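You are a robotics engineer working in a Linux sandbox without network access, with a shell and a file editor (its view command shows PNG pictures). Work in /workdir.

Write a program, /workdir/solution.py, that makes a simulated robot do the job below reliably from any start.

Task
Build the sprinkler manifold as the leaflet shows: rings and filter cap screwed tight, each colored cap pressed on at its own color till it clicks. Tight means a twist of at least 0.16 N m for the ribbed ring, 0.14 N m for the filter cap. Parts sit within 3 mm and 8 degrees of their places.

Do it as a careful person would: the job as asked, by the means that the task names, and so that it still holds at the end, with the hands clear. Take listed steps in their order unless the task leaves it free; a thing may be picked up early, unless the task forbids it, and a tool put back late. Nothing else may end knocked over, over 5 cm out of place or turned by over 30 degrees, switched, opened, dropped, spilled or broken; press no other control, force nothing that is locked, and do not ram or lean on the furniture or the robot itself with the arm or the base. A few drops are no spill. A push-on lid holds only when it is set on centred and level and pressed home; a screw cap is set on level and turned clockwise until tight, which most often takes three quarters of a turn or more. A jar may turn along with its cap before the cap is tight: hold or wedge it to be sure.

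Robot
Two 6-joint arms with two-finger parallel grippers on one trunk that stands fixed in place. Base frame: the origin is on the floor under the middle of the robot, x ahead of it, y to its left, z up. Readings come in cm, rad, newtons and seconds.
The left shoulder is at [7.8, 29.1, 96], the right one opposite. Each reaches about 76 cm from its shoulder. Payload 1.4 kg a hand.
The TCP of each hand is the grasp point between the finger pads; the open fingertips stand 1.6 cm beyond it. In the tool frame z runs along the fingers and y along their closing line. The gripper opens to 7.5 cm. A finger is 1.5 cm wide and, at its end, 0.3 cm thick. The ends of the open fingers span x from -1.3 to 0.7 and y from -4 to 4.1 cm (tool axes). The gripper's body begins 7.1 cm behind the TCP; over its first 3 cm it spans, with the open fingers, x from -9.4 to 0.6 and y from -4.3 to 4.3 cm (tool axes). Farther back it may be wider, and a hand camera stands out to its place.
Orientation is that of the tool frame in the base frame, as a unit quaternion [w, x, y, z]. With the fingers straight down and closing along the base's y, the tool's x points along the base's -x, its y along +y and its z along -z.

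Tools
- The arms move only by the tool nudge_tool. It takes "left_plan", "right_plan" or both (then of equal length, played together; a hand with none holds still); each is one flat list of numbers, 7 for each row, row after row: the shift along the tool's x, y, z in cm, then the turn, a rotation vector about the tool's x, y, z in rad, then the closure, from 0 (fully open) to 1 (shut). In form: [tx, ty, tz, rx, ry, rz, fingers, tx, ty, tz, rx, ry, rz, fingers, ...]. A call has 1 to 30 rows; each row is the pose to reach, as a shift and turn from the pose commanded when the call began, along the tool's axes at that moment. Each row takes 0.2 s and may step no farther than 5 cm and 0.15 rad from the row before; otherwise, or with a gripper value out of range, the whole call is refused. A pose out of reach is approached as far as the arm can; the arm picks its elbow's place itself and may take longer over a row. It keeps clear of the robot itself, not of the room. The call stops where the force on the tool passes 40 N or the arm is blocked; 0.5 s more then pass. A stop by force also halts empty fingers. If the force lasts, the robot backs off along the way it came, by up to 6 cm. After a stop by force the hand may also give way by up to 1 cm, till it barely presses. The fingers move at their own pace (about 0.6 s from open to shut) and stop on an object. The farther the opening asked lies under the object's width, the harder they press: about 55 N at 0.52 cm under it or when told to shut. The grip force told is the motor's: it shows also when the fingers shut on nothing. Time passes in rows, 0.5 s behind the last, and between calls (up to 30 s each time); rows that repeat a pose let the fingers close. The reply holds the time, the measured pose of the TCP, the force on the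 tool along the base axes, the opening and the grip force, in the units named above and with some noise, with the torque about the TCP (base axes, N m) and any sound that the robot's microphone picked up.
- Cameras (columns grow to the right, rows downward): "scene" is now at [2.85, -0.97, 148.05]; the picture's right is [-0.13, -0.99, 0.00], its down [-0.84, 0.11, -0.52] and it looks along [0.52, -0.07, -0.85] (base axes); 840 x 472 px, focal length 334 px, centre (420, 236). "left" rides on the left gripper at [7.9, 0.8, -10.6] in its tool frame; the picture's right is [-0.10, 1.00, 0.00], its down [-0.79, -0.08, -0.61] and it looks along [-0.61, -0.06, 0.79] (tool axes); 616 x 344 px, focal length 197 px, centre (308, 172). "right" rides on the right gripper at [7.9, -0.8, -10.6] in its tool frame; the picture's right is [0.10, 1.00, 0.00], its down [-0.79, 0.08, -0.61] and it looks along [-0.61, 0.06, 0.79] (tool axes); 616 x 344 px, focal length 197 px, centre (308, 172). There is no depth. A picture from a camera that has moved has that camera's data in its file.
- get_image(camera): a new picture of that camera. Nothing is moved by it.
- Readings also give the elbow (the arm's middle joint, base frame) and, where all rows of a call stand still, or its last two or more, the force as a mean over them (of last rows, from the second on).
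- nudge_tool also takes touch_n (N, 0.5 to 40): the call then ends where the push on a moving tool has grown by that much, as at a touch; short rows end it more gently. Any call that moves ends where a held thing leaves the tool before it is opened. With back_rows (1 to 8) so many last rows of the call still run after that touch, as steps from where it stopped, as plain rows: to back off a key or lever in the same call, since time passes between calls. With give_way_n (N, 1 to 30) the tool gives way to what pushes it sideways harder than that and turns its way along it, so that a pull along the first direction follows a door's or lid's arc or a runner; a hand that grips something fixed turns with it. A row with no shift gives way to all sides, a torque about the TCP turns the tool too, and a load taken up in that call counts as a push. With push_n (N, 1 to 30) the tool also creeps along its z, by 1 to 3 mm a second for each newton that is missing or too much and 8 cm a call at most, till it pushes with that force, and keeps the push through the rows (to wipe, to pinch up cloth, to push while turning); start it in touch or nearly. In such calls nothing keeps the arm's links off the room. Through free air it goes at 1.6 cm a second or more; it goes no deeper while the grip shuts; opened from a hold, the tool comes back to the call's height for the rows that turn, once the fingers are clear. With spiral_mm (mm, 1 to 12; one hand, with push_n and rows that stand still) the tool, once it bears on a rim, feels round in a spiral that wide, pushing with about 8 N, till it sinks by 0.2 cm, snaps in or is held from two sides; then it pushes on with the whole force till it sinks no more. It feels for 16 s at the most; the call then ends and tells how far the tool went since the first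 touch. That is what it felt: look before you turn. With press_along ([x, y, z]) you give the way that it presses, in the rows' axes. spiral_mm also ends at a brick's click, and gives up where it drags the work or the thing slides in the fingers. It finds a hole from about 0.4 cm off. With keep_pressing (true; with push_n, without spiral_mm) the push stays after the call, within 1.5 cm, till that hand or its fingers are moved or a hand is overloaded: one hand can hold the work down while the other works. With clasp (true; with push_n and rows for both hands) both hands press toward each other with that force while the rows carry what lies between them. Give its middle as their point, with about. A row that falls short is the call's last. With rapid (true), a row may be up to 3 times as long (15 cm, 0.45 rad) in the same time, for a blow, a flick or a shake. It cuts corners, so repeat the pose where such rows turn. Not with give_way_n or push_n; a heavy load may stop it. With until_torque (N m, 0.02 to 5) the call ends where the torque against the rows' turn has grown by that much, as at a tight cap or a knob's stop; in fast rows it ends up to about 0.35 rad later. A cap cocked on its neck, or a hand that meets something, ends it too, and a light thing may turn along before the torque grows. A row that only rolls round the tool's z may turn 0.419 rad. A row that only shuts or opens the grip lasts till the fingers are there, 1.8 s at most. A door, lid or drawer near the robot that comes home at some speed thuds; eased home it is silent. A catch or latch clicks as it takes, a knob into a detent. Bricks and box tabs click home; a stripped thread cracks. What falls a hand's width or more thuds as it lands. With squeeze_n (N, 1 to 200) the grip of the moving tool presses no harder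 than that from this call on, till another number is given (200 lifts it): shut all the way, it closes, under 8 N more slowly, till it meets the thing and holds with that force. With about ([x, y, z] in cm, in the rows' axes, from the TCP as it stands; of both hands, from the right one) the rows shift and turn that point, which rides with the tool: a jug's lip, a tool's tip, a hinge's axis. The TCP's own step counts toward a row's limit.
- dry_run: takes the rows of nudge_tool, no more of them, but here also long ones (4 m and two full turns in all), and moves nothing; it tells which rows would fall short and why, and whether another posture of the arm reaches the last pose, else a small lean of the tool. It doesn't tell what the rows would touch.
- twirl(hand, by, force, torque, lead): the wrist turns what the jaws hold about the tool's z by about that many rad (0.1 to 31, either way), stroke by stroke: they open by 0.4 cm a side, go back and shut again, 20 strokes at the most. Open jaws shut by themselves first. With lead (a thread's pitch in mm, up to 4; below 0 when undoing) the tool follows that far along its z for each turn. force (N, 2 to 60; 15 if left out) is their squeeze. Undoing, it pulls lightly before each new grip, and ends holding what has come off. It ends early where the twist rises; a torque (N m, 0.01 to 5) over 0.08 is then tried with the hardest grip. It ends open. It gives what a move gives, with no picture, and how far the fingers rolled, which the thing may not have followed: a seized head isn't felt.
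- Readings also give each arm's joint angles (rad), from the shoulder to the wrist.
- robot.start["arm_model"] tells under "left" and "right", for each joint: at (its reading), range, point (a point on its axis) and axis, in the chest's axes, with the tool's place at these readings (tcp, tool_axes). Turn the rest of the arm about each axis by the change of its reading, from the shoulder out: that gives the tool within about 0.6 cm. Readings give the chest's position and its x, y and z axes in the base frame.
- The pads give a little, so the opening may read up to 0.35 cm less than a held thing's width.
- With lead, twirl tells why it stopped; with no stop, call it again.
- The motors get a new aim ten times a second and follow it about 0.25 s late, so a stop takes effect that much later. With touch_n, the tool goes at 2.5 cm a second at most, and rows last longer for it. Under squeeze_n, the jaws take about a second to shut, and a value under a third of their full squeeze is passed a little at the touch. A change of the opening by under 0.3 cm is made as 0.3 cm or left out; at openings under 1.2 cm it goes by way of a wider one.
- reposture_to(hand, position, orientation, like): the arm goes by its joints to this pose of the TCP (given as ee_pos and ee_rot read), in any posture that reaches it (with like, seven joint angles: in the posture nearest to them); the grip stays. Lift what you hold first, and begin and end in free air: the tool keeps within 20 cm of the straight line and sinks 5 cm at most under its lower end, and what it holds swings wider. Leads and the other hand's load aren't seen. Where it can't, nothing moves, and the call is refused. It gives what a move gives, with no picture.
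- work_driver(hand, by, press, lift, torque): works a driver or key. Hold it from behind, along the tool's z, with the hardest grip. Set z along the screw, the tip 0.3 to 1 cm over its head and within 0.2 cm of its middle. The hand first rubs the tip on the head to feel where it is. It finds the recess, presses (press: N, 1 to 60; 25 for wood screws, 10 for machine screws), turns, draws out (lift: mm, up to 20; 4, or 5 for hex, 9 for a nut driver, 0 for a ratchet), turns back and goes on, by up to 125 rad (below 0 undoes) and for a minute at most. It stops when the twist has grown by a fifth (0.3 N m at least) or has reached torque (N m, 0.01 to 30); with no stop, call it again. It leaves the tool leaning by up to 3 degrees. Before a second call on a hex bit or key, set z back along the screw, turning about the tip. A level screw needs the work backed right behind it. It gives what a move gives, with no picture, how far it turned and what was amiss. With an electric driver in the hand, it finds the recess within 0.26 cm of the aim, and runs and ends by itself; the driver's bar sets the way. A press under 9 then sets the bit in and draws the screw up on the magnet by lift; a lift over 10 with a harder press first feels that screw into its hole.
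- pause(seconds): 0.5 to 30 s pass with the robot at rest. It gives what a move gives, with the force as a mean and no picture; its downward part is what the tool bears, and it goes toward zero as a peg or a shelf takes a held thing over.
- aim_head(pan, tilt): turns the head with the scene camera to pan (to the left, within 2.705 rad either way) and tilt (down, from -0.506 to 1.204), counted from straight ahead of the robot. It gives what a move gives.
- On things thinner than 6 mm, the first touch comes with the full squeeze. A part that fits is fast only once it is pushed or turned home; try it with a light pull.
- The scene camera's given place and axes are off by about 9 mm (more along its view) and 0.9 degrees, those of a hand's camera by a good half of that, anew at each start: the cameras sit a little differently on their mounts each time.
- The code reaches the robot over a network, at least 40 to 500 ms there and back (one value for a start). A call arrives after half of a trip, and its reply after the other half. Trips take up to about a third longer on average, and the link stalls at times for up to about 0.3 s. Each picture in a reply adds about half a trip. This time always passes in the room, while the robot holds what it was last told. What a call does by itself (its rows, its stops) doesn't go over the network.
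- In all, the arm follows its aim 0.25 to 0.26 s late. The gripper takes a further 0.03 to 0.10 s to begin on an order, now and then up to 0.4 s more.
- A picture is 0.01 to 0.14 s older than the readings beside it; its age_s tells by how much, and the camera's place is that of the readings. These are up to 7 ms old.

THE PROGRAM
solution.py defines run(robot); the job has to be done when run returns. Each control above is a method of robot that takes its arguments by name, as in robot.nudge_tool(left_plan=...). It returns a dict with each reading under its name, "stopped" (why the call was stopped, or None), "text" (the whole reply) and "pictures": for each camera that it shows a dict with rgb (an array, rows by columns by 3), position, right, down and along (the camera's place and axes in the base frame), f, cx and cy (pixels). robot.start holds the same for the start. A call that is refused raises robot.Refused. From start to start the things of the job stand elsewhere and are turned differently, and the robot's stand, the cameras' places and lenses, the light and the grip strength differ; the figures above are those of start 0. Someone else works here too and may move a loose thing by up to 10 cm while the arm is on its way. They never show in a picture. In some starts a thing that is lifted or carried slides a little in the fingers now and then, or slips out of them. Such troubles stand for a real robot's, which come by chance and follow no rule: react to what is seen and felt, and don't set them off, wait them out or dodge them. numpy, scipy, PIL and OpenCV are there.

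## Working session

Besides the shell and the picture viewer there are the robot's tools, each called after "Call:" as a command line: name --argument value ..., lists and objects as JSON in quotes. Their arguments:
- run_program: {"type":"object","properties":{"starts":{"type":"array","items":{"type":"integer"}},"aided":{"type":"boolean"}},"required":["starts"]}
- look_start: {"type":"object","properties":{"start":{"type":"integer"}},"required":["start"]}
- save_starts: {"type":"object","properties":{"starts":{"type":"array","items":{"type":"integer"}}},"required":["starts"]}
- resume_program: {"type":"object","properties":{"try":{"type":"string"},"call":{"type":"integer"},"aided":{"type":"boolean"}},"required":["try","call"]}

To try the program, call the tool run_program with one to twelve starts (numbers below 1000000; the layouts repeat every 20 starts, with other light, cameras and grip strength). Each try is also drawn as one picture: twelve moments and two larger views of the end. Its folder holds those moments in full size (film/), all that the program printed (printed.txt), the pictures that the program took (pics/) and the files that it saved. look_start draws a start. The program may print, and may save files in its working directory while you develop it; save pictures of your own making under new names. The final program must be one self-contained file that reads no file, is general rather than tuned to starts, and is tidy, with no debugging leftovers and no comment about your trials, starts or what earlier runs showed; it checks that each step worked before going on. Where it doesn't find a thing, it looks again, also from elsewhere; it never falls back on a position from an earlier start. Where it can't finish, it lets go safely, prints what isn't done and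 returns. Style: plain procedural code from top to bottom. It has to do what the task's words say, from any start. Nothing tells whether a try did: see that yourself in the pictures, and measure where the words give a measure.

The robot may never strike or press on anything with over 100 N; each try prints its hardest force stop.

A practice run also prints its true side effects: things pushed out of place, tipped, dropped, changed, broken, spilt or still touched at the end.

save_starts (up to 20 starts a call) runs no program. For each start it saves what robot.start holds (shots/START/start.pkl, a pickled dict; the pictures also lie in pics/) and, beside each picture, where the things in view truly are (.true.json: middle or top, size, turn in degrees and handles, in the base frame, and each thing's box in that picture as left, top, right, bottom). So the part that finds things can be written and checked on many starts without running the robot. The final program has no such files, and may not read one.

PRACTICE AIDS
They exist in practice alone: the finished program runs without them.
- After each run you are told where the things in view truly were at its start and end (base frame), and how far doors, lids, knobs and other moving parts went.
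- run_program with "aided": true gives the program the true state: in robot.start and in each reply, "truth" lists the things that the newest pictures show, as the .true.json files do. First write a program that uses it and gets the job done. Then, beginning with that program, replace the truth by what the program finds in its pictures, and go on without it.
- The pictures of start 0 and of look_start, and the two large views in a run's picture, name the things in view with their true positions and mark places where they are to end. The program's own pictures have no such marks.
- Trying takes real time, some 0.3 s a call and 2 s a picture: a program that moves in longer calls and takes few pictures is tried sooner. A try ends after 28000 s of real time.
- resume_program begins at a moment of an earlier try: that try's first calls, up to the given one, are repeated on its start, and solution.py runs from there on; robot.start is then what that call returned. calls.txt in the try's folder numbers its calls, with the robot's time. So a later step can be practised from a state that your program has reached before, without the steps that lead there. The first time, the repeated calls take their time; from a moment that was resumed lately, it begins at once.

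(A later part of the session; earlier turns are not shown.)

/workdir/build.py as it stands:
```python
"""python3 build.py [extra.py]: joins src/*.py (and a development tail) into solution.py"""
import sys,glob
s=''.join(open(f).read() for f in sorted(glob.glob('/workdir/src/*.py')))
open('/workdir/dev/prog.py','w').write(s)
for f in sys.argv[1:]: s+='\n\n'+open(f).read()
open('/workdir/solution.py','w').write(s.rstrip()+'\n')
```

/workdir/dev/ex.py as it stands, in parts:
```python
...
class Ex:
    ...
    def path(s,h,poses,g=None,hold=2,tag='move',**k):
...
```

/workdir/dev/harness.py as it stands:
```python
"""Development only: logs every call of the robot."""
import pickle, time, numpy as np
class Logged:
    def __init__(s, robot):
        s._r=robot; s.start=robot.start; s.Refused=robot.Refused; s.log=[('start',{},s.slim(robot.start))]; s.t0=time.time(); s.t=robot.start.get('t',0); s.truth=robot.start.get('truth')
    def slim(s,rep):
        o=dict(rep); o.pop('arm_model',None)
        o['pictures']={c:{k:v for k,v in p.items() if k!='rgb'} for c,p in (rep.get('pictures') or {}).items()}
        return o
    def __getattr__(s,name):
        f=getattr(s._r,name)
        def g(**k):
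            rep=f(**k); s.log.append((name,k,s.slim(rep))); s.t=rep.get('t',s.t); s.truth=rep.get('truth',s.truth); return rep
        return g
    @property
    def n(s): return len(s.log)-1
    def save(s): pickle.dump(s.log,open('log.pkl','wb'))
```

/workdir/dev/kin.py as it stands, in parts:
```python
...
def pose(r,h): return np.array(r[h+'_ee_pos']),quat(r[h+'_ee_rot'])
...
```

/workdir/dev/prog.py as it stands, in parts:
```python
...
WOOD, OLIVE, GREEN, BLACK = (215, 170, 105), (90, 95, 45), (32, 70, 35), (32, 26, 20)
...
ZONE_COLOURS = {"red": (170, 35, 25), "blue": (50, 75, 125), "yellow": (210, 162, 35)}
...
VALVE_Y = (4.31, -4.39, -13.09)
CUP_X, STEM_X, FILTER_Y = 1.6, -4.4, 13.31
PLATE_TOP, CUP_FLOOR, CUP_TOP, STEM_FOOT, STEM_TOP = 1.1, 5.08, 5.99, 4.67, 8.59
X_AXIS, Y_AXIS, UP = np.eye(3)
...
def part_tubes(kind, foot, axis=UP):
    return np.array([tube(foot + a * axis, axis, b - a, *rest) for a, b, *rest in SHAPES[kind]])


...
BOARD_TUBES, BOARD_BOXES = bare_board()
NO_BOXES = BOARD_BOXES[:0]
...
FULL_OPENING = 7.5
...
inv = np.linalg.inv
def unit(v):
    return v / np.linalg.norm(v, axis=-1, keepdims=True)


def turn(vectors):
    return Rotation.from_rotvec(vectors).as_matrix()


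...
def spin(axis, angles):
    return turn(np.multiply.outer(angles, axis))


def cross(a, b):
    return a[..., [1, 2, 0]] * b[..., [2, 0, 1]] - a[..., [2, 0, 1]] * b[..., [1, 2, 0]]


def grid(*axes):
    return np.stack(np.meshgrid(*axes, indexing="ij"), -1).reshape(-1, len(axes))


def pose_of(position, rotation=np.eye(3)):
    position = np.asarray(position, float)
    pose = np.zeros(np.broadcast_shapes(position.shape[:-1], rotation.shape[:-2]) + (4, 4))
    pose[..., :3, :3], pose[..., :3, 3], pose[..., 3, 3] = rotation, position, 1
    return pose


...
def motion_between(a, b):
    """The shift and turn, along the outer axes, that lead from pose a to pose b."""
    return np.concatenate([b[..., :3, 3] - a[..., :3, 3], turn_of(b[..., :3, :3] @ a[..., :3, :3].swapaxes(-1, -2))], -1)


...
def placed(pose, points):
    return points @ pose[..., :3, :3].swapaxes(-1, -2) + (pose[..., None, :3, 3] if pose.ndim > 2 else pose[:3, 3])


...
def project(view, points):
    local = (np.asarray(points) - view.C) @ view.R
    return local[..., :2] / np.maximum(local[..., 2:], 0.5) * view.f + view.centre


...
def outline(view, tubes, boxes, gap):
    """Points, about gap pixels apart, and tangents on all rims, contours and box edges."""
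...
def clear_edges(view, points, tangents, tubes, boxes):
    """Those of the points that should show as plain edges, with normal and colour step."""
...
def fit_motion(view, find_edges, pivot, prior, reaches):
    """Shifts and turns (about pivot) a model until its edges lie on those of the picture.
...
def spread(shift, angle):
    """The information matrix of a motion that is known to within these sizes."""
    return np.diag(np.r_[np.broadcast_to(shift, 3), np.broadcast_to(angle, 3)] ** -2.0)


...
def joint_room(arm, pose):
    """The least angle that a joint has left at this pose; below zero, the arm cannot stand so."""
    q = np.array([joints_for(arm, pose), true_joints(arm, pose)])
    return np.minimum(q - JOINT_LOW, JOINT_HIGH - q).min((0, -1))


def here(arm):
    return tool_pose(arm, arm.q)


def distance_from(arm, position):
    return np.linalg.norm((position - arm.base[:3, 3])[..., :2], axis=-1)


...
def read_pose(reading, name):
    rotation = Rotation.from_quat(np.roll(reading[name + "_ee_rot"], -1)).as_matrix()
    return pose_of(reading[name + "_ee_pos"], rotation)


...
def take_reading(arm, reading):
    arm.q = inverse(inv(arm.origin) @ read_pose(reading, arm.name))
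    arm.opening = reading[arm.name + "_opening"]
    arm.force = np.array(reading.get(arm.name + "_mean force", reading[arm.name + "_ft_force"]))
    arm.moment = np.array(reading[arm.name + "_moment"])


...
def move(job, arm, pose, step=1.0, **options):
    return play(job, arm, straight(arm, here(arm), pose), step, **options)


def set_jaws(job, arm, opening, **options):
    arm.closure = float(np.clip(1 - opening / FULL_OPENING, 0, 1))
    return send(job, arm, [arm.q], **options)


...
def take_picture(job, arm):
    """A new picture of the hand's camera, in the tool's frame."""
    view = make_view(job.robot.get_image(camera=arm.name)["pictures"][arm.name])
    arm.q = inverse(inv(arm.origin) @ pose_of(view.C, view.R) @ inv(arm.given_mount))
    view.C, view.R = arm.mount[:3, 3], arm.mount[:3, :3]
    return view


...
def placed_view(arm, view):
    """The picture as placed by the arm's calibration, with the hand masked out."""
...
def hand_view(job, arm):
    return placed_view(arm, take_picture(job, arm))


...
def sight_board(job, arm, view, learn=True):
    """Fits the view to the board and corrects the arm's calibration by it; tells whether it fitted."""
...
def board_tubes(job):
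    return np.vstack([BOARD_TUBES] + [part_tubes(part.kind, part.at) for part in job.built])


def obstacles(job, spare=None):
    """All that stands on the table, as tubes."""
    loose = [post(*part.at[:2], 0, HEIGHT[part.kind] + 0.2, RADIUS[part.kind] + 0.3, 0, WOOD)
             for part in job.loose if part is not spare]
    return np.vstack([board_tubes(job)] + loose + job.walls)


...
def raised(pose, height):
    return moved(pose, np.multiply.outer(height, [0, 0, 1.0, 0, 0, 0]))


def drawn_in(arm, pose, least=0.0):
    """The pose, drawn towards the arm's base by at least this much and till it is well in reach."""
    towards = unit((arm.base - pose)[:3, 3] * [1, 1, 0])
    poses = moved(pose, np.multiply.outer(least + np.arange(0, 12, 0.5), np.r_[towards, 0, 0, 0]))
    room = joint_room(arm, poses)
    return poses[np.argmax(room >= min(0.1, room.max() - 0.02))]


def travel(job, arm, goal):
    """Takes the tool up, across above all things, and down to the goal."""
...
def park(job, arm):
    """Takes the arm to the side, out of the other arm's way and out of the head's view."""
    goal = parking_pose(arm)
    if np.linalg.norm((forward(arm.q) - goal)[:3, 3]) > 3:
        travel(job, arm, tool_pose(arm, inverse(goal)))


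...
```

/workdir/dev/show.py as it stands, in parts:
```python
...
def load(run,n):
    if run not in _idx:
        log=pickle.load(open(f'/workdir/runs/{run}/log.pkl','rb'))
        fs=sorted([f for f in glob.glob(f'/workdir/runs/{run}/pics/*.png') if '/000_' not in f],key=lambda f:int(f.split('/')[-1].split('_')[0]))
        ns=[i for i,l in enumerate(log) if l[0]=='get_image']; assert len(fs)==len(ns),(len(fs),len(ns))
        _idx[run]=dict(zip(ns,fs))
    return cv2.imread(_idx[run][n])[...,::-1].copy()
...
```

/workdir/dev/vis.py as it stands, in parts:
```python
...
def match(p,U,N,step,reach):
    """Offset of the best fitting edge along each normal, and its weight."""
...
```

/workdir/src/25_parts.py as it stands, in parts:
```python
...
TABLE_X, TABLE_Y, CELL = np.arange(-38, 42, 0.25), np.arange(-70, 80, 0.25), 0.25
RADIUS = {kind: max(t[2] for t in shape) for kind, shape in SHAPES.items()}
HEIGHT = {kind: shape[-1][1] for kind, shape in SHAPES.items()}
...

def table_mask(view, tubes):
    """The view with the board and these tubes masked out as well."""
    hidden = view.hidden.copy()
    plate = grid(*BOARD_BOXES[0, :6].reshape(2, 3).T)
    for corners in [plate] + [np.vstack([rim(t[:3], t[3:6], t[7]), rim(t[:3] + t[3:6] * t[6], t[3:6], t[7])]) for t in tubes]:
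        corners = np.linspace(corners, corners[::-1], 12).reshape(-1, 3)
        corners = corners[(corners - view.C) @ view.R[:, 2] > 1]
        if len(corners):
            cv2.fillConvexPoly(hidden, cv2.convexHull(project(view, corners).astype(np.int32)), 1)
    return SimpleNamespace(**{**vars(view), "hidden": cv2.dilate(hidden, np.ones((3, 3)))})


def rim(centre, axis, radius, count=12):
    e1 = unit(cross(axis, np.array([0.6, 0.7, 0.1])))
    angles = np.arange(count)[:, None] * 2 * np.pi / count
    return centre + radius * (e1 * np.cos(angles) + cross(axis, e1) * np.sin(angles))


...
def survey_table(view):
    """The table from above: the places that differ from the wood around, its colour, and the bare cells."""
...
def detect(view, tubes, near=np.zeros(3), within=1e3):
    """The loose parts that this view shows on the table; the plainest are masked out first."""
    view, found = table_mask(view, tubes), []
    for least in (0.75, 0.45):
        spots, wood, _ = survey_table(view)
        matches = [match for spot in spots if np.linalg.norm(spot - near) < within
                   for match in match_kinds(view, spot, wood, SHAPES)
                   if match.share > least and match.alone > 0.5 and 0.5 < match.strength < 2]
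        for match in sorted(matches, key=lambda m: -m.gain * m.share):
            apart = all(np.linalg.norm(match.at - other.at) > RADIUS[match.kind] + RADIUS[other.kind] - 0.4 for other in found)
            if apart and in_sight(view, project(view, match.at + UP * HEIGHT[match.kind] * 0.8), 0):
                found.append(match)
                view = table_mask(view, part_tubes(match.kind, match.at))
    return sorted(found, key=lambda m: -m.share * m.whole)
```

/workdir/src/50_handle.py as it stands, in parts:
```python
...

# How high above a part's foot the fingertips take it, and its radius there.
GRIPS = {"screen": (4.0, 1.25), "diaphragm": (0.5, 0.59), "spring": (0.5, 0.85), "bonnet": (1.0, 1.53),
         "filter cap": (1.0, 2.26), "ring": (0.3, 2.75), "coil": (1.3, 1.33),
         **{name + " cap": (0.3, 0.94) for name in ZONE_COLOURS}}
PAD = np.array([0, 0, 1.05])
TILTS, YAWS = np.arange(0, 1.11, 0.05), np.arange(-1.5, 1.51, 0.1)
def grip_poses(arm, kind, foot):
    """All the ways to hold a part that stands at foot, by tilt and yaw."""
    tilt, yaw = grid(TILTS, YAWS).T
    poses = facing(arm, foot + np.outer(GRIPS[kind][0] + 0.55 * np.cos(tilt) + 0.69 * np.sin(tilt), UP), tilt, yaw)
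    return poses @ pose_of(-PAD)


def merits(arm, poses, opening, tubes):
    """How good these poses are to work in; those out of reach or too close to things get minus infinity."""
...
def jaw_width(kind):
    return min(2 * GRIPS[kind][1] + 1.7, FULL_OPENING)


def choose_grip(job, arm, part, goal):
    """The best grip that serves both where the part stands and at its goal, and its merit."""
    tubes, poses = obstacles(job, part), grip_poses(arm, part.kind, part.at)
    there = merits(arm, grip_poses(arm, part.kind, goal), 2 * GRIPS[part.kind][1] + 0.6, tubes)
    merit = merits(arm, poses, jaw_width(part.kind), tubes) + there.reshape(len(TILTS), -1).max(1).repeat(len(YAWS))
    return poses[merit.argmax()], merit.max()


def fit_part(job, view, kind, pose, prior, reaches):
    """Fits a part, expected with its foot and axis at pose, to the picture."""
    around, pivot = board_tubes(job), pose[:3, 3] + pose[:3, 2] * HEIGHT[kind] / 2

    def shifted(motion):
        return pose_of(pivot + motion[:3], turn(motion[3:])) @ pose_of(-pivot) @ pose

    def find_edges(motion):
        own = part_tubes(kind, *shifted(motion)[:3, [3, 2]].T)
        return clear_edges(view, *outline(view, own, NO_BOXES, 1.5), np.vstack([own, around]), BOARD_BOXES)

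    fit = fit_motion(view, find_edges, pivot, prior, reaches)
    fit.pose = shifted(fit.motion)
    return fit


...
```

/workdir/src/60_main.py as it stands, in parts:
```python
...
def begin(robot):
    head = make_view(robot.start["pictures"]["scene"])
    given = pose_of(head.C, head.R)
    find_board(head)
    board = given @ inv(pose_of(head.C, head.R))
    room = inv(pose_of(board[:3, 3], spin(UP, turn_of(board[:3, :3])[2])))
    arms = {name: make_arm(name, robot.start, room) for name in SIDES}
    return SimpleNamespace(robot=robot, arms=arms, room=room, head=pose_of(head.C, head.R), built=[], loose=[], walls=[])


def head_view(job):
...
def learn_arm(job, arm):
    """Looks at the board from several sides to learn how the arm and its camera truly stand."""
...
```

View /workdir/pics/m1.png

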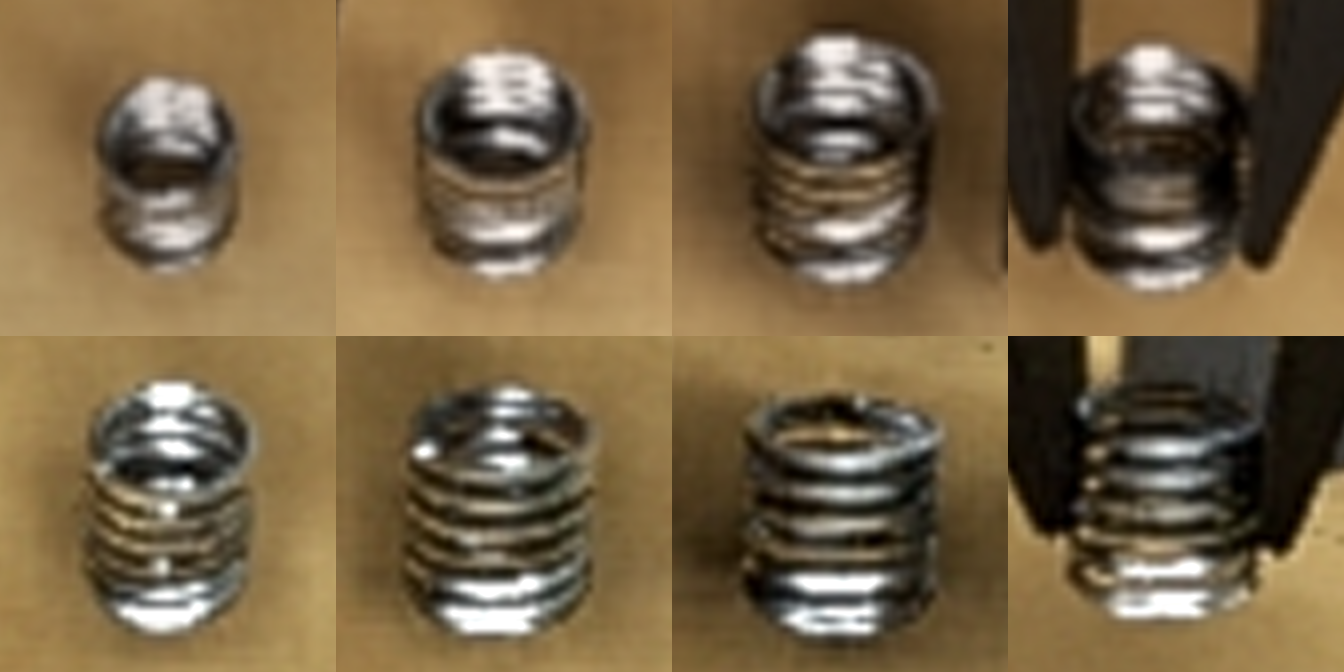

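```bash
cd /workdir; python3 - <<'E'
s=open('src/50_handle.py').read()
s=s[:s.index('def fit_part')]
s=s.replace('''# How high above a part's foot the fingertips take it, and its radius there.
GRIPS = {"screen": (4.0, 1.25), "diaphragm": (0.5, 0.59), "spring": (0.5, 0.85), "bonnet": (1.0, 1.53),
         "filter cap": (1.0, 2.26), "ring": (0.3, 2.75), "coil": (1.3, 1.33),
         **{name + " cap": (0.3, 0.94) for name in ZONE_COLOURS}}
''','''# How high above a part's foot the fingertips take it, its radius there, and the squeeze.
GRIPS = {"screen": (4.3, 1.25, 25), "diaphragm": (0.55, 0.59, 40), "spring": (0.55, 0.85, 30), "bonnet": (1.1, 1.53, 40),
         "filter cap": (1.0, 2.26, 40), "ring": (0.35, 2.75, 40), "coil": (1.3, 1.33, 40),
         **{name + " cap": (0.35, 0.94, 40) for name in ZONE_COLOURS}}
''')
s+='''def chroma_view(view, pixel):
    """The view with all that lacks the wood's hue painted black, so that bright metal shows as a plain shape."""
    warmth = (view.rgb[..., 0] - view.rgb[..., 2]) / (view.rgb.sum(-1) + 20)
    x, y = np.maximum(pixel.astype(int) - 30, 0)
    wood = np.percentile(warmth[y:y + 60, x:x + 60], 65)
    metal = np.clip(1.6 * (1 - cv2.GaussianBlur(warmth, (0, 0), 0.6) / max(wood, 0.05)) - 0.1, 0, 1)
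    return SimpleNamespace(**{**vars(view), "rgb": (WOOD + metal[..., None] * np.subtract(BLACK, WOOD)).astype(np.float32)})


def fit_part(job, view, kind, pose, prior, reaches):
    """Fits a part, expected with its foot and axis at pose, to the picture."""
    around, pivot = board_tubes(job), pose[:3, 3] + pose[:3, 2] * HEIGHT[kind] / 2
    if kind == "spring":
        view = chroma_view(view, project(view, pivot))

    def shifted(motion):
        return pose_of(pivot + motion[:3], turn(motion[3:])) @ pose_of(-pivot) @ pose

    def find_edges(motion):
        own = part_tubes(kind, *shifted(motion)[:3, [3, 2]].T)
        if kind == "spring":
            own[:, 8:] = 0, *BLACK
        points, tangents = outline(view, own, NO_BOXES, 1.5)
        return clear_edges(view, points, tangents, np.vstack([own, around]), BOARD_BOXES)

    fit = fit_motion(view, find_edges, pivot, prior, reaches)
    fit.pose = shifted(fit.motion)
    return fit


def settle(job, arm, pose, tolerance, tries=4):
    """Moves to the pose, and again while the joints' friction leaves the tool beside it."""
    for _ in range(tries):
        reply = move(job, arm, pose)
        if reply["stopped"] or np.linalg.norm((here(arm) - pose)[:3, 3] * [1, 1, 0.3]) < tolerance:
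            break


def lower(job, arm, goal, force=5):
    """Goes down to the goal, or till the tool bears on something; tells whether it does."""
    for _ in range(5):
        height = here(arm)[2, 3]
        if not move(job, arm, goal, step=0.3, touch_n=force)["stopped"]:
            return arm.force[2] > force
        if height - here(arm)[2, 3] < 0.08 or arm.force[2] > force:
            break
    return True


def held_foot(arm):
    return here(arm) @ arm.held.pose


def measure_held(job, arm, view, depth=0.1):
    """Fits the held part to the picture; it can slide and turn only in the plane of the pads."""
    tool, foot = here(arm)[:3, :3], held_foot(arm)
    sight = unit(foot[:3, 3] - view.C)
    prior = np.zeros((6, 6))
    prior[:3, :3] = np.eye(3) / 0.4 ** 2 + np.outer(sight, sight) / depth ** 2
    prior[3:, 3:] = tool @ np.diag(np.array([0.01, 0.03, 0.01]) ** -2) @ tool.T
    fit = fit_part(job, view, arm.held.kind, foot, prior, (5, 3, 2, 2))
    job.note("held", arm, view, arm.held.kind, fit)
    if fit.share > 0.4:
        arm.held.pose = inv(here(arm)) @ fit.pose
    return fit.share > 0.4


def holds(arm):
    return abs(arm.opening - 2 * GRIPS[arm.held.kind][1] + 0.1) < 0.35


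def pick(job, arm, part, grip):
    """Takes the part from the table with this grip and lifts it; tells whether it is in the hand."""
    kind, grip = part.kind, pose_of(-part.at) @ grip
    arm.closure = 1 - jaw_width(kind) / FULL_OPENING
    travel(job, arm, drawn_in(arm, raised(pose_of(part.at) @ grip, 6)))
    view = hand_view(job, arm)
    found = [match for match in detect(view, board_tubes(job), part.at, 5) if match.kind == kind]
    if not found:
        return False
    part.at = min(found, key=lambda match: np.linalg.norm(match.at - part.at)).at
    for height in (2, 0, 0, 0):
        fit = fit_part(job, view, kind, pose_of(part.at), spread((0.5, 0.5, 0.05), 0.002), (4, 3, 2, 2))
        job.note("table", arm, view, kind, fit)
        if fit.share < 0.4:
            return False
        part.at = fit.pose[:3, 3] * [1, 1, 0]
        goal = raised(pose_of(part.at) @ grip, height)
        if np.linalg.norm((here(arm) - goal)[:3, 3]) < 0.15:
            break
        settle(job, arm, goal, 0.08)
        view = hand_view(job, arm)
    arm.held = SimpleNamespace(kind=kind, pose=inv(here(arm)) @ pose_of(part.at))
    arm.held.pose[1, 3] = 0
    set_jaws(job, arm, 0, squeeze_n=GRIPS[kind][2], hold=4)
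    job.loose.remove(part)
    move(job, arm, raised(here(arm), 2))
    return holds(arm) and measure_held(job, arm, hand_view(job, arm))


# ---------------------------------------------------------------- putting a part in its place

def carrying_poses(arm, foot):
    """The tool's poses, all around, at which the held part stands upright at foot."""
    axis = arm.held.pose[:3, 2]
    level = pose_of(arm.held.pose[:3, 3], np.array([unit(cross(Y_AXIS, axis)), unit(cross(axis, cross(Y_AXIS, axis))), axis]).T)
    return pose_of(foot, spin(UP, np.arange(0, 2 * np.pi, 0.05))) @ inv(level)


def carrying_pose(arm, foot):
    """Of those poses, the one nearest to the present one."""
    now = held_foot(arm)
    upright = turn(cross(now[:3, 2], UP)) @ now[:3, :3]
    return pose_of(foot, upright) @ inv(arm.held.pose)


def carry(job, arm, foot, height):
    """Brings the held part to this height above foot, from the best side."""
    poses = carrying_poses(arm, foot)
    merit = merits(arm, poses, arm.opening + 0.6, obstacles(job))
    travel(job, arm, raised(poses[merit.argmax() if merit.max() > -np.inf else joint_room(arm, poses).argmax()], height))


def let_go(job, arm, gap=0.5, rise=3):
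    set_jaws(job, arm, arm.opening + 2 * gap, hold=3)
    move(job, arm, raised(here(arm), rise))
    arm.held = None


def set_down(job, arm, spot):
    """Stands the held part on the table."""
    carry(job, arm, spot, 1.5)
    if holds(arm):
        measure_held(job, arm, hand_view(job, arm))
        move(job, arm, carrying_pose(arm, spot + 0.7 * UP))
        lower(job, arm, carrying_pose(arm, spot - 0.6 * UP))
        job.note("down", arm)
        job.loose.append(SimpleNamespace(kind=arm.held.kind, at=held_foot(arm)[:3, 3] * [1, 1, 0]))
    let_go(job, arm)


def look_at_board(job, arm, learn=False):
    """Corrects the arm's place by a picture of the board; gives the picture as then placed."""
    picture = take_picture(job, arm)
    view = placed_view(arm, picture)
    if arm.held:
        view = mask_tubes(view, part_tubes(arm.held.kind, *held_foot(arm)[:3, [3, 2]].T), 7)
    sight_board(job, arm, view, learn)
    return placed_view(arm, picture)


def insert(job, arm, step):
    """Lowers the held part into its place, centring it anew whenever it stands on a rim."""
    above = step.at + (step.entry - step.at[2] + 0.35) * UP
    carry(job, arm, step.at, step.clear - step.at[2] + 1.2)
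    view = look_at_board(job, arm, learn=True)
    if not holds(arm) or (step.kind != "spring" and not measure_held(job, arm, view)):
        return False
    settle(job, arm, carrying_pose(arm, step.at + (step.clear - step.at[2] + 0.5) * UP), 0.08, 2)
    for _ in range(4):
        settle(job, arm, carrying_pose(arm, above), 0.04, 5)
        look_at_board(job, arm)
        if np.linalg.norm((held_foot(arm)[:3, 3] - above)[:2]) > 0.05:
            settle(job, arm, carrying_pose(arm, above), 0.04, 5)
        job.note("above", arm, at=step.at)
        lower(job, arm, carrying_pose(arm, step.at - 0.45 * UP))
        job.note("landed", arm, at=step.at)
        view = look_at_board(job, arm)
        job.note("seen", arm, view, step.kind, at=step.at)
        if held_foot(arm)[2, 3] < (step.at[2] + step.entry) / 2:
            return True
        sight, foot = held_foot(arm)[:3, 3] - view.C, held_foot(arm)
        foot[:3, 3] += sight * np.clip((step.entry - foot[2, 3]) / sight[2], -0.025, 0.025)
        arm.held.pose = inv(here(arm)) @ foot
        move(job, arm, raised(here(arm), 0.5))
    return False


'''
open('src/50_handle.py','w').write(s)
s=open('src/25_parts.py').read()
a=s.index('def table_mask'); b=s.index('def rim(')
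s=s[:a]+'''def mask_hulls(view, clouds, width):
    hidden = np.zeros_like(view.hidden)
    for corners in clouds:
        corners = np.linspace(corners, corners[::-1], 12).reshape(-1, 3)
        corners = corners[(corners - view.C) @ view.R[:, 2] > 1]
        if len(corners):
            cv2.fillConvexPoly(hidden, cv2.convexHull(project(view, corners).astype(np.int32)), 1)
    return SimpleNamespace(**{**vars(view), "hidden": view.hidden | cv2.dilate(hidden, np.ones((width, width)))})


def mask_tubes(view, tubes, width=3):
    return mask_hulls(view, [np.vstack([rim(t[:3], t[3:6], t[7]), rim(t[:3] + t[3:6] * t[6], t[3:6], t[7])]) for t in tubes], width)


def table_mask(view, tubes):
    """The view with the plate and these tubes masked out as well."""
    return mask_tubes(mask_hulls(view, [grid(*BOARD_BOXES[0, :6].reshape(2, 3).T)], 3), tubes, 5)


'''+s[b:]
s=s.replace("view = table_mask(view, part_tubes(match.kind, match.at))","view = mask_tubes(view, part_tubes(match.kind, match.at))")
open('src/25_parts.py','w').write(s)
s=open('src/60_main.py').read()
s=s.replace("built=[], loose=[], walls=[])","built=[], loose=[], walls=[], note=lambda *a, **k: None)")
s+='''def leaflet_steps():
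    """Each part with the place of its foot, the height at which it goes in, and the height that clears all."""
    def step(kind, x, y, seat, entry, clear=None):
        return SimpleNamespace(kind=kind, at=np.array([x, y, seat]), entry=entry, clear=clear or entry)

    steps = [step("screen", CUP_X, FILTER_Y, 2.0, 6.03)]
    steps += [step("diaphragm", CUP_X, y, CUP_FLOOR, CUP_TOP) for y in VALVE_Y]
    steps += [step("spring", CUP_X, y, CUP_FLOOR + 0.3, CUP_FLOOR + 1.6) for y in VALVE_Y]
    steps += [step("bonnet", CUP_X, y, CUP_TOP - 0.46, CUP_TOP, CUP_FLOOR + 1.9) for y in VALVE_Y]
    steps += [step("filter cap", CUP_X, FILTER_Y, 5.2, 6.03, 7.6)]
    steps += [step("ring", CUP_X, y, 5.3, 6.26, 8.1) for y in VALVE_Y]
    steps += [step("coil", STEM_X, y, STEM_FOOT, STEM_TOP) for y in VALVE_Y]
    steps += [step(name + " cap", STEM_X, y, 7.67, STEM_TOP) for name, y in zip(ZONE_COLOURS, VALVE_Y)]
    return steps


def survey(job):
    view = head_view(job)
    job.loose = [match for match in detect(view, board_tubes(job)) if -23 < match.at[0] < 32 and abs(match.at[1]) < 62]
    job.bare = survey_table(table_mask(view, board_tubes(job)))[2]


def free_spots(job, giver, taker, spare):
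    """Bare places on the table, those nearest to both arms and farthest from other things first."""
    room = cv2.distanceTransform(np.uint8(job.bare), cv2.DIST_L2, 5)[::6, ::6].ravel() * CELL
    spots = grid(TABLE_X[::6], TABLE_Y[::6], [0])
    for part in job.loose:
        if part is not spare:
            room = np.minimum(room, np.linalg.norm(spots - part.at, axis=1) - RADIUS[part.kind])
    cost = np.maximum(distance_from(giver, spots) - 55, 0) / 2 + np.abs(distance_from(taker, spots) - 42) / 2 - 3 * np.minimum(room, 6)
    return [spots[k] for k in np.argsort(cost)[:40:4] if room[k] > 2.8]


def plan_fetch(job, step):
    """The arm, part and grip to go on with, and the spot where to stand the part first (None if there is no need)."""
    ease = {name: merits(arm, grip_poses(arm, step.kind, step.at), 2 * GRIPS[step.kind][1] + 0.6, obstacles(job)).max()
            for name, arm in job.arms.items()}
    taker = job.arms[max(ease, key=ease.get)]
    parts = [part for part in job.loose if part.kind == step.kind]
    options = [(arm, part, *choose_grip(job, arm, part, step.at)) for part in parts for arm in job.arms.values()
               if ease[arm.name] > ease[taker.name] - 0.2]
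    if options and max(option[3] for option in options) > 2 * ease[taker.name] - 0.6:
        return *max(options, key=lambda option: option[3])[:3], None
    options = [(arm, part, choose_grip(job, arm, part, part.at)[1]) for part in parts for arm in job.arms.values()]
    arm, part, _ = max(options, key=lambda option: option[2])
    options = [(spot, *choose_grip(job, arm, part, spot)) for spot in free_spots(job, arm, taker, part)[:4]]
    spot, grip, _ = max(options, key=lambda option: option[2])
    return arm, part, grip, spot


def take_over(job, arm):
    """Clears the way for this arm, and lets it learn its errors if it is new to the work."""
    for other in job.arms.values():
        if other is not arm:
            park(job, other)
    if not arm.sightings:
        learn_arm(job, arm)


'''
open('src/60_main.py','w').write(s)
E
cat > dev/devrun.py <<'E'
"""Development only: notes, checkpoints."""
import sys,pickle,time,os,numpy as np
from harness import Logged
np.set_printoptions(precision=2,suppress=True,linewidth=200)
class Dev:
    def __init__(s,robot,G):
        s.robot=Logged(robot); s.G=G; s.notes=[]; s.base=0; s.cpu0=time.process_time()
    def start(s,ck=None):
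        G=s.G
        if ck:
            job,s.base=pickle.load(open(f'/workdir/runs/{ck}.pkl','rb')); job.robot=s.robot
        else: job=G['begin'](s.robot)
        job.note=s.note; s.job=job; return job
    def say(s,*a): 
        with open('notes.txt','a') as f: print(s.base+s.robot.n,*a,file=f)
    def note(s,tag,arm,view=None,kind=None,fit=None,at=None):
        G=s.G; d=dict(tag=tag,n=s.robot.n,arm=arm.name,tool=G['here'](arm),opening=arm.opening,mount=arm.mount,kind=kind,force=arm.force,built=[(b.kind,b.at) for b in s.job.built]); o=[tag]
        if arm.held: d['foot']=G['held_foot'](arm); d['kind']=arm.held.kind
        if view is not None: d.update(cam=G['pose_of'](view.C,view.R),f=view.f,n=max(i for i,l in enumerate(s.robot.log) if l[0]=='get_image'))
        if fit is not None: d['fit']=fit; o+=[kind,fit.pose[:3,3],'d',fit.motion[:3],np.degrees(fit.motion[3:]).round(1),fit.count,round(fit.share,2)]
        elif arm.held: o+=[d['foot'][:3,3]-(0 if at is None else at*[1,1,0]),'F',arm.force.round(0),'tilt',round(float(np.arccos(min(1,-d['tool'][2,2]))),2)]
        s.notes.append(d); s.say(*o)
    def check(s,name):
        job=s.job; r,n=job.robot,job.note; job.robot=job.note=None
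        pickle.dump((job,s.base+s.robot.n),open(f'ck_{name}.pkl','wb')); job.robot,job.note=r,n; s.say('== checkpoint',name,'t',s.robot.t); s.save()
    def save(s): s.robot.save(); pickle.dump(s.notes,open('notes.pkl','wb'))
    def end(s): s.save(); print('wall',round(time.time()-s.robot.t0),'cpu',round(time.process_time()-s.cpu0),'t',s.robot.t)
E
cat > exp/e1.py <<'E'
import sys; sys.path.insert(0,'/workdir/dev')
from devrun import Dev
def run(robot):
    dev=Dev(robot,globals()); job=dev.start()
    try:
        survey(job); dev.say([(p.kind,p.at[:2].round().tolist()) for p in job.loose])
        for k,step in enumerate(leaflet_steps()[:10]):
            dev.check(k)
            for attempt in range(4):
                arm,part,grip,spot=plan_fetch(job,step); dev.say('plan',step.kind,arm.name,part.at,spot,round(np.arccos(-grip[2,2]),2)); take_over(job,arm)
                if not pick(job,arm,part,grip):
                    dev.say('pick failed',arm.opening)
                    if arm.held: return
                    survey(job); continue
                if spot is not None: set_down(job,arm,spot); continue
                ok=insert(job,arm,step); dev.say('insert',ok)
                if not ok: return
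                z=held_foot(arm)[2,3]; let_go(job,arm,0.25); v=look_at_board(job,arm)
                if step.kind=='screen': step.at[2]=z
                f=fit_part(job,v,step.kind,pose_of(step.at),spread((.3,.3,.01),.002),(3,2,2)); job.note('placed',arm,v,step.kind,f)
                job.built.append(SimpleNamespace(kind=step.kind,at=f.pose[:3,3] if step.kind=='diaphragm' else step.at)); break
        dev.check(10)
    finally: dev.end()
E
python3 build.py exp/e1.py
```

```text
(no output)
```

Call:
run_program --starts '[1]'

```text
start 1: the program crashed; ended at 131 s after 82 calls; force stops 0; side effects: sv diaphragm1 is still touched; picture: runs/012_start1/film.png
truly, at the start (base frame, cm): valve diaphragm middle [63.1, 9.0, 74.8], turned 147.0 degrees; valve spring middle [37.8, 7.9, 74.8], turned -148.0 degrees; valve bonnet middle [45.5, 23.2, 75.3], turned -24.0 degrees; solenoid coil middle [34.9, -43.4, 75.5], turned -77.0 degrees; valve diaphragm middle [39.5, -21.8, 74.8], turned -54.0 degrees; valve spring middle [57.3, 6.5, 74.8], turned 19.0 degrees; valve bonnet middle [36.1, -9.3, 75.3], turned -140.0 degrees; solenoid coil middle [61.1, -58.7, 75.5], turned -134.0 degrees; valve diaphragm middle [53.8, 29.3, 74.8], turned -167.0 degrees; valve spring middle [66.5, -9.4, 74.8], turned -119.0 degrees; valve bonnet middle [48.7, 11.7, 75.3], turned -26.0 degrees; solenoid coil middle [44.5, -50.6, 75.5], turned -133.0 degrees; filter screen middle [52.9, 4.2, 76.8], turned -10.0 degrees; ribbed ring middle [46.4, -42.2, 74.7], turned 47.0 degrees; red zone cap middle [37.5, -37.8, 74.7], turned 7.0 degrees; ribbed ring middle [54.4, -51.2, 74.7], turned 109.0 degrees
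truly, at the end (base frame, cm): valve diaphragm middle [63.1, 9.0, 74.8], turned 147.0 degrees; valve spring middle [37.8, 7.9, 74.8], turned -148.0 degrees; valve bonnet middle [45.5, 23.2, 75.3], turned -24.0 degrees; solenoid coil middle [34.9, -43.4, 75.5], turned -77.0 degrees; valve diaphragm middle [39.6, -21.8, 74.8], turned -54.0 degrees; valve spring middle [57.3, 6.5, 74.8], turned 19.0 degrees; valve bonnet middle [36.1, -9.3, 75.3], turned -140.0 degrees; valve diaphragm middle [53.8, 29.3, 74.8], turned -167.0 degrees; valve spring middle [66.5, -9.4, 74.8], turned -119.0 degrees; valve bonnet middle [48.7, 11.7, 75.3], turned -26.0 degrees; filter screen middle [54.0, -6.0, 79.0], turned -20.0 degrees; ribbed ring middle [46.4, -42.2, 74.7], turned 47.0 degrees; red zone cap middle [37.5, -37.8, 74.7], turned 7.0 degrees; ribbed ring middle [54.4, -51.2, 74.7], turned 109.0 degrees; blue zone cap middle [33.5, -30.1, 74.7], turned 77.0 degrees; ribbed ring middle [58.7, -42.4, 74.7], turned -179.0 degrees
wall 78 cpu 4 t 130.5
Traceback (most recent call last):
  File "solution.py", line 1104, in run
    if not pick(job,arm,part,grip):
           ~~~~^^^^^^^^^^^^^^^^^^^
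  File "solution.py", line 913, in pick
    job.loose.remove(part)
    ~~~~~~~~~~~~~~~~^^^^^^
ValueError: The truth value of an array with more than one element is ambiguous. Use a.any() or a.all()
```

```bash
cd /workdir; sed -i 's/    job.loose.remove(part)/    job.loose = [other for other in job.loose if other is not part]/' src/50_handle.py; cut -c1-600 runs/012_start1/notes.txt; python3 build.py exp/e1.py
```

```text
3 [('red cap', [-15.0, -18.0]), ('blue cap', [-19.0, -11.0]), ('yellow cap', [-14.0, -12.0]), ('diaphragm', [1.0, 48.0]), ('ring', [-6.0, -23.0]), ('diaphragm', [11.0, 28.0]), ('ring', [2.0, -32.0]), ('bonnet', [-7.0, 42.0]), ('bonnet', [-4.0, 31.0]), ('bonnet', [-16.0, 10.0]), ('ring', [6.0, -23.0]), ('coil', [9.0, -40.0]), ('screen', [1.0, 24.0]), ('filter cap', [18.0, 23.0]), ('coil', [-18.0, -24.0]), ('coil', [-8.0, -31.0]), ('diaphragm', [-13.0, -2.0]), ('spring', [14.0, 10.0]), ('spring', [-15.0, 27.0]), ('spring', [5.0, 26.0])]
3 == checkpoint 0 t 8.1
3 plan screen right [ 0.58 23.65  0.  ] None 0.45
17 table screen [ 0.38 23.58 -0.02] d [-0.19 -0.23 -0.02] [ 0. -0.  0.] 209 0.86
22 table screen [ 0.37 23.59 -0.03] d [-0.01  0.01 -0.03] [ 0. -0.  0.] 248 0.85
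26 table screen [ 0.38 23.59  0.01] d [ 0.01 -0.    0.01] [ 0. -0.  0.] 227 0.71
29 held screen [ 0.26 23.45  1.83] d [-0.11 -0.1  -0.17] [ 0.4 -0.   0. ] 208 0.78
31 held screen [ 1.73 13.19  7.75] d [-0.07 -0.04  0.03] [-0.   0.3 -0. ] 200 0.76
44 above [ 0.01 -0.09  6.37] F [2. 1. 0.] tilt 0.45
47 landed [-0.07 -0.    5.9 ] F [-2. -1. -0.] tilt 0.45
48 seen [-0.09 -0.03  5.89] F [-2. -1. -0.] tilt 0.45
57 above [0.05 0.   6.42] F [4. 2. 1.] tilt 0.46
58 landed [ 0.03 -0.12  6.36] F [-3. -2. -0.] tilt 0.46
59 seen [-0.06 -0.02  6.36] F [-3. -2. -0.] tilt 0.46
63 above [-0.03 -0.    6.39] F [5. 2. 0.] tilt 0.46
68 landed [0.1  0.02 2.05] F [-0.  0. -1.] tilt 0.45
69 seen [0.06 0.03 2.08] F [-0.  0. -1.] tilt 0.45
69 insert True
72 placed screen [ 1.72 13.36  2.08] d [0.12 0.05 0.  ] [0. 0. 0.] 193 0.98
72 == checkpoint 1 t 113.4
72 plan diaphragm right [-12.83  -2.37   0.  ] None 0.25
74 table diaphragm [-13.07  -2.51   0.01] d [0.11 0.03 0.01] [ 0. -0. -0.] 295 1.0
78 table diaphragm [-13.05  -2.56   0.04] d [ 0.02 -0.05  0.04] [ 0. -0. -0.] 355 1.0
81 table diaphragm [-13.11  -2.58   0.04] d [-0.06 -0.01  0.04] [ 0. -0. -0.] 328 0.98
```

Call:
run_program --starts '[1]'

```text
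start 1: the program ran to its end; ended at 116 s after 76 calls; force stops 0; side effects: sv screen is still touched; picture: runs/013_start1/film.png
truly, at the start (base frame, cm): valve diaphragm middle [63.1, 9.0, 74.8], turned 147.0 degrees; valve spring middle [37.8, 7.9, 74.8], turned -148.0 degrees; valve bonnet middle [45.5, 23.2, 75.3], turned -24.0 degrees; solenoid coil middle [34.9, -43.4, 75.5], turned -77.0 degrees; valve diaphragm middle [39.5, -21.8, 74.8], turned -54.0 degrees; valve spring middle [57.3, 6.5, 74.8], turned 19.0 degrees; valve bonnet middle [36.1, -9.3, 75.3], turned -140.0 degrees; solenoid coil middle [61.1, -58.7, 75.5], turned -134.0 degrees; valve diaphragm middle [53.8, 29.3, 74.8], turned -167.0 degrees; valve spring middle [66.5, -9.4, 74.8], turned -119.0 degrees; valve bonnet middle [48.7, 11.7, 75.3], turned -26.0 degrees; solenoid coil middle [44.5, -50.6, 75.5], turned -133.0 degrees; filter screen middle [52.9, 4.2, 76.8], turned -10.0 degrees; ribbed ring middle [46.4, -42.2, 74.7], turned 47.0 degrees; red zone cap middle [37.5, -37.8, 74.7], turned 7.0 degrees; ribbed ring middle [54.4, -51.2, 74.7], turned 109.0 degrees
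truly, at the end (base frame, cm): valve diaphragm middle [63.1, 9.0, 74.8], turned 147.0 degrees; valve spring middle [37.8, 7.9, 74.8], turned -148.0 degrees; valve bonnet middle [45.5, 23.2, 75.3], turned -24.0 degrees; valve diaphragm middle [39.5, -21.8, 74.8], turned -54.0 degrees; valve spring middle [57.3, 6.5, 74.8], turned 19.0 degrees; valve bonnet middle [36.1, -9.3, 75.3], turned -140.0 degrees; solenoid coil middle [61.1, -58.7, 75.5], turned -134.0 degrees; valve diaphragm middle [53.8, 29.3, 74.8], turned -167.0 degrees; valve spring middle [66.5, -9.4, 74.8], turned -119.0 degrees; valve bonnet middle [48.7, 11.7, 75.3], turned -26.0 degrees; solenoid coil middle [44.5, -50.6, 75.5], turned -133.0 degrees; filter screen middle [53.8, -6.3, 83.4], turned -19.0 degrees; blue zone cap middle [33.5, -30.1, 74.7], turned 77.0 degrees; yellow zone cap middle [37.8, -31.5, 74.7], turned -48.0 degrees; filter cap middle [70.2, 3.5, 75.5], turned -75.0 degrees; manifold leaflet middle [82.3, -30.1, 87.3], turned -92.0 degrees
wall 78 cpu 3 t 116.1
```

```bash
cd /workdir; tail -n +3 runs/013_start1/notes.txt; cat > dev/calls.py <<'E'
import sys; from show import *
run,a,b=sys.argv[1],int(sys.argv[2]),int(sys.argv[3]); h=sys.argv[4] if len(sys.argv)>4 else 'right'
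log=pickle.load(open(f'/workdir/runs/{run}/log.pkl','rb')); prev=None
for i,(name,k,r) in enumerate(log):
    if name=='get_image':
        if a<=i<=b: print(i,'image')
        continue
    P=read_pose(r,h)
    if a<=i<=b and prev is not None:
        pl=np.reshape(k.get(h+'_plan',np.zeros(7)),(-1,7)); txt=r['text'].split('head pan')[-1].split('\n',1)[-1] if '\n' in r['text'].split('head pan')[-1] else ''
        print(i,len(pl),'cmd',(prev[:3,:3]@pl[-1,:3]*10).round(1),'got',((P-prev)[:3,3]*10).round(1),'rot',np.degrees(motion_between(prev,P)[3:]).round(1),'F',r[h+'_ft_force'],'M',r[h+'_moment'],r[h+'_opening'],{x:y for x,y in k.items() if 'plan' not in x} or '',txt.replace('(right hand)','').replace('the force on the tool changed by as much as was asked','touch').split('; the commanded')[0][:int(sys.argv[5]) if len(sys.argv)>5 else 80])
    prev=P
E
cd dev; python3 calls.py 012_start1 38 69
```

```text
3 plan screen right [ 0.58 23.64  0.  ] None 0.45
17 table screen [ 0.41 23.59 -0.01] d [-0.29 -0.06 -0.01] [ 0. -0.  0.] 209 0.86
20 table screen [ 0.36 23.7   0.02] d [-0.04  0.11  0.02] [ 0. -0.  0.] 256 0.88
24 table screen [ 0.3  23.69  0.04] d [-0.06 -0.01  0.04] [ 0. -0.  0.] 232 0.72
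27 held screen [ 0.39 23.8   2.09] d [-0.03 -0.03 -0.  ] [ 0.5 -0.   0. ] 190 0.72
29 held screen [ 1.55 13.24  7.43] d [-0.09 -0.03  0.04] [ 0.1  0.3 -0. ] 197 0.77
41 above [-0.03  0.03  6.33] F [ 4.  1. -0.] tilt 0.46
42 landed [0.06 0.01 6.35] F [-1. -0. -0.] tilt 0.46
43 seen [-0.01 -0.01  6.31] F [-1. -0. -0.] tilt 0.46
49 above [-0.01 -0.03  6.42] F [ 1.  0. -0.] tilt 0.46
51 landed [ 0.1  -0.05  5.9 ] F [ 0.  0. -0.] tilt 0.46
52 seen [0.04 0.   5.9 ] F [ 0.  0. -0.] tilt 0.46
57 above [-0.02  0.02  6.41] F [-2. -0. -1.] tilt 0.46
59 landed [ 0.1  -0.    6.06] F [ 0. -0.  0.] tilt 0.46
60 seen [0.02 0.03 6.05] F [ 0. -0.  0.] tilt 0.46
71 above [0.   0.03 6.36] F [-2. -1.  0.] tilt 0.46
74 landed [ 0.03 -0.04  6.04] F [-4. -2. -0.] tilt 0.46
75 seen [ 0.01 -0.11  6.09] F [-4. -2. -0.] tilt 0.46
76 insert False
38 3 cmd [-1.4 -1.5 -1.2] got [-1.8 -1.8 -1.8] rot [-0.3  0.3 -0. ] F [0.4, -0.3, 1.1] M [0.04, 0.02, -0.02] 2.38  
39 image
40 3 cmd [0.7 0.1 1.1] got [ 0.5 -0.6  0.8] rot [0.1 0.  0. ] F [2.3, 2.2, 0.4] M [0.0, 0.02, 0.03] 2.38  
41 3 cmd [ 0.   0.6 -0. ] got [-0.5  0.5 -0.6] rot [-0.1 -0.  -0. ] F [-2.0, -0.6, 0.5] M [0.0, -0.02, -0.02] 2.38  
42 3 cmd [0.5 0.1 0.6] got [1.  1.3 1.2] rot [ 0.2 -0.6  0.1] F [-2.1, -0.9, -0.7] M [0.02, 0.0, 0.0] 2.38  
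43 3 cmd [-0.5 -1.2 -0.6] got [-0.4 -1.8  0.2] rot [-0.2  0.4 -0.1] F [-3.1, -1.4, -0.3] M [-0.02, -0.03, 0.0] 2.38  
44 3 cmd [-0.1  0.6 -0.8] got [ 0.1 -0.1 -0.9] rot [-0.1  0.1  0.3] F [0.5, 0.8, 0.0] M [-0.02, 0.03, -0.03] 2.38  
45 19 cmd [  0.3   1.4 -48.4] got [-0.2  0.1 -3.1] rot [0. 0. 0.] F [4.0, 3.3, 0.9] M [-0.06, 0.06, -0.05] 2.38 {'touch_n': 5} stopped in row 3 : touch
46 18 cmd [  0.5   1.3 -45.3] got [-0.3  0.1 -1.3] rot [ 0. -0.  0.] F [0.3, 0.8, -1.3] M [0.02, -0.02, -0.01] 2.38 {'touch_n': 5} stopped in row 2 : touch
47 17 cmd [  0.8   1.2 -44. ] got [-0.2  0.7 -0.3] rot [0. 0. 0.] F [-2.3, -0.6, -0.3] M [0.0, 0.0, 0.02] 2.38 {'touch_n': 5} stopped in row 2 : touch
48 image
49 3 cmd [-0.1 -0.1  5. ] got [-0.2 -0.1  3.6] rot [ 0.2 -0.1  0. ] F [1.4, 1.6, -2.4] M [0.0, -0.01, -0.01] 2.38  
50 3 cmd [ 1.6  0.7 -0.1] got [2.3 0.3 1.5] rot [ 0.1 -0.2 -0.1] F [-2.4, -1.6, 0.4] M [-0.03, -0.04, 0.03] 2.38  
51 3 cmd [-0.7  0.4 -1.6] got [-0.3  0.2 -1.8] rot [-0.3  0.5  0.1] F [-3.6, -1.2, -0.4] M [0.0, -0.01, 0.03] 2.38  
52 3 cmd [-0.4  0.2  0.2] got [-0.4 -0.2 -0.4] rot [ 0.3 -0.4  0. ] F [-6.4, -2.9, -1.6] M [-0.01, -0.05, -0.06] 2.38  
53 3 cmd [0.  0.4 0.6] got [-0.4  0.8  0.5] rot [ 0.  -0.1 -0. ] F [3.3, 1.0, 1.0] M [-0.02, 0.0, -0.02] 2.38  
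54 3 cmd [ 0.4 -0.4  0.1] got [0.4 0.1 1.4] rot [-0.4  0.1 -0.1] F [-3.0, -2.0, -0.2] M [0.03, -0.03, 0.03] 2.38  
55 image
56 3 cmd [ 0.6  0.2 -1.4] got [ 0.8 -0.3 -1.4] rot [-0.   0.1  0. ] F [-2.7, -2.2, -0.6] M [0.02, -0.01, 0.01] 2.38  
57 3 cmd [-0.7  0.1 -0. ] got [-0.4  0.   0.3] rot [ 0.3 -0.3  0. ] F [6.0, 2.8, 2.4] M [-0.01, 0.09, -0.01] 2.38  
58 19 cmd [  0.2   0.8 -48.8] got [-0.1 -1.1 -0.6] rot [-0.1  0.1 -0.1] F [-2.9, -2.1, -0.4] M [0.01, -0.02, 0.0] 2.38 {'touch_n': 5} stopped in row 2 : touch
59 image
60 3 cmd [-0.1 -0.1  5. ] got [0.  0.9 5.1] rot [0.1 0.4 0.3] F [-1.4, -1.2, -0.5] M [0.02, -0.02, -0.02] 2.38  
61 3 cmd [-2.3 -2.5 -2. ] got [-3.2 -2.4 -3.9] rot [-0.2  0.2 -0. ] F [3.1, 2.5, -0.8] M [-0.01, 0.04, -0.04] 2.38  
62 3 cmd [ 0.9 -0.1  1.9] got [ 1.1 -0.2  2.5] rot [ 0.1 -0.8 -0.2] F [3.9, 1.5, -0.3] M [0.02, 0.05, -0.01] 2.38  
63 image
64 19 cmd [  1.    0.7 -48.5] got [  0.1   1.  -18.9] rot [ 0.1 -0.1  0.2] F [-0.6, -1.1, -0.5] M [0.0, 0.04, 0.01] 2.38 {'touch_n': 5} stopped in row 9 : touch
65 12 cmd [  0.4  -0.3 -29.6] got [  0.1   0.1 -21. ] rot [-0.3  0.2 -0.1] F [1.4, 1.4, -0.7] M [0.01, 0.0, 0.0] 2.38 {'touch_n': 5} stopped in row 9 : touch
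66 5 cmd [ 0.3 -0.4 -8.6] got [ 0.9 -1.3 -2.7] rot [ 0.   0.  -0.1] F [-0.2, -1.0, -1.1] M [-0.01, -0.05, -0.01] 2.38 {'touch_n': 5} stopped in row 3 : touch
67 5 cmd [-0.6  0.9 -5.9] got [ 0.3  0.1 -0.9] rot [0.2 0.4 0.3] F [1.9, 2.0, 0.5] M [-0.01, 0.03, -0.05] 2.38 {'touch_n': 5} stopped in row 3 : touch
68 4 cmd [-0.9  0.8 -5. ] got [0.1 0.8 0. ] rot [ 0.  -0.1 -0. ] F [-0.4, 0.5, -0.8] M [-0.01, 0.04, 0.0] 2.38 {'touch_n': 5} stopped in row 3 : touch
69 image
```

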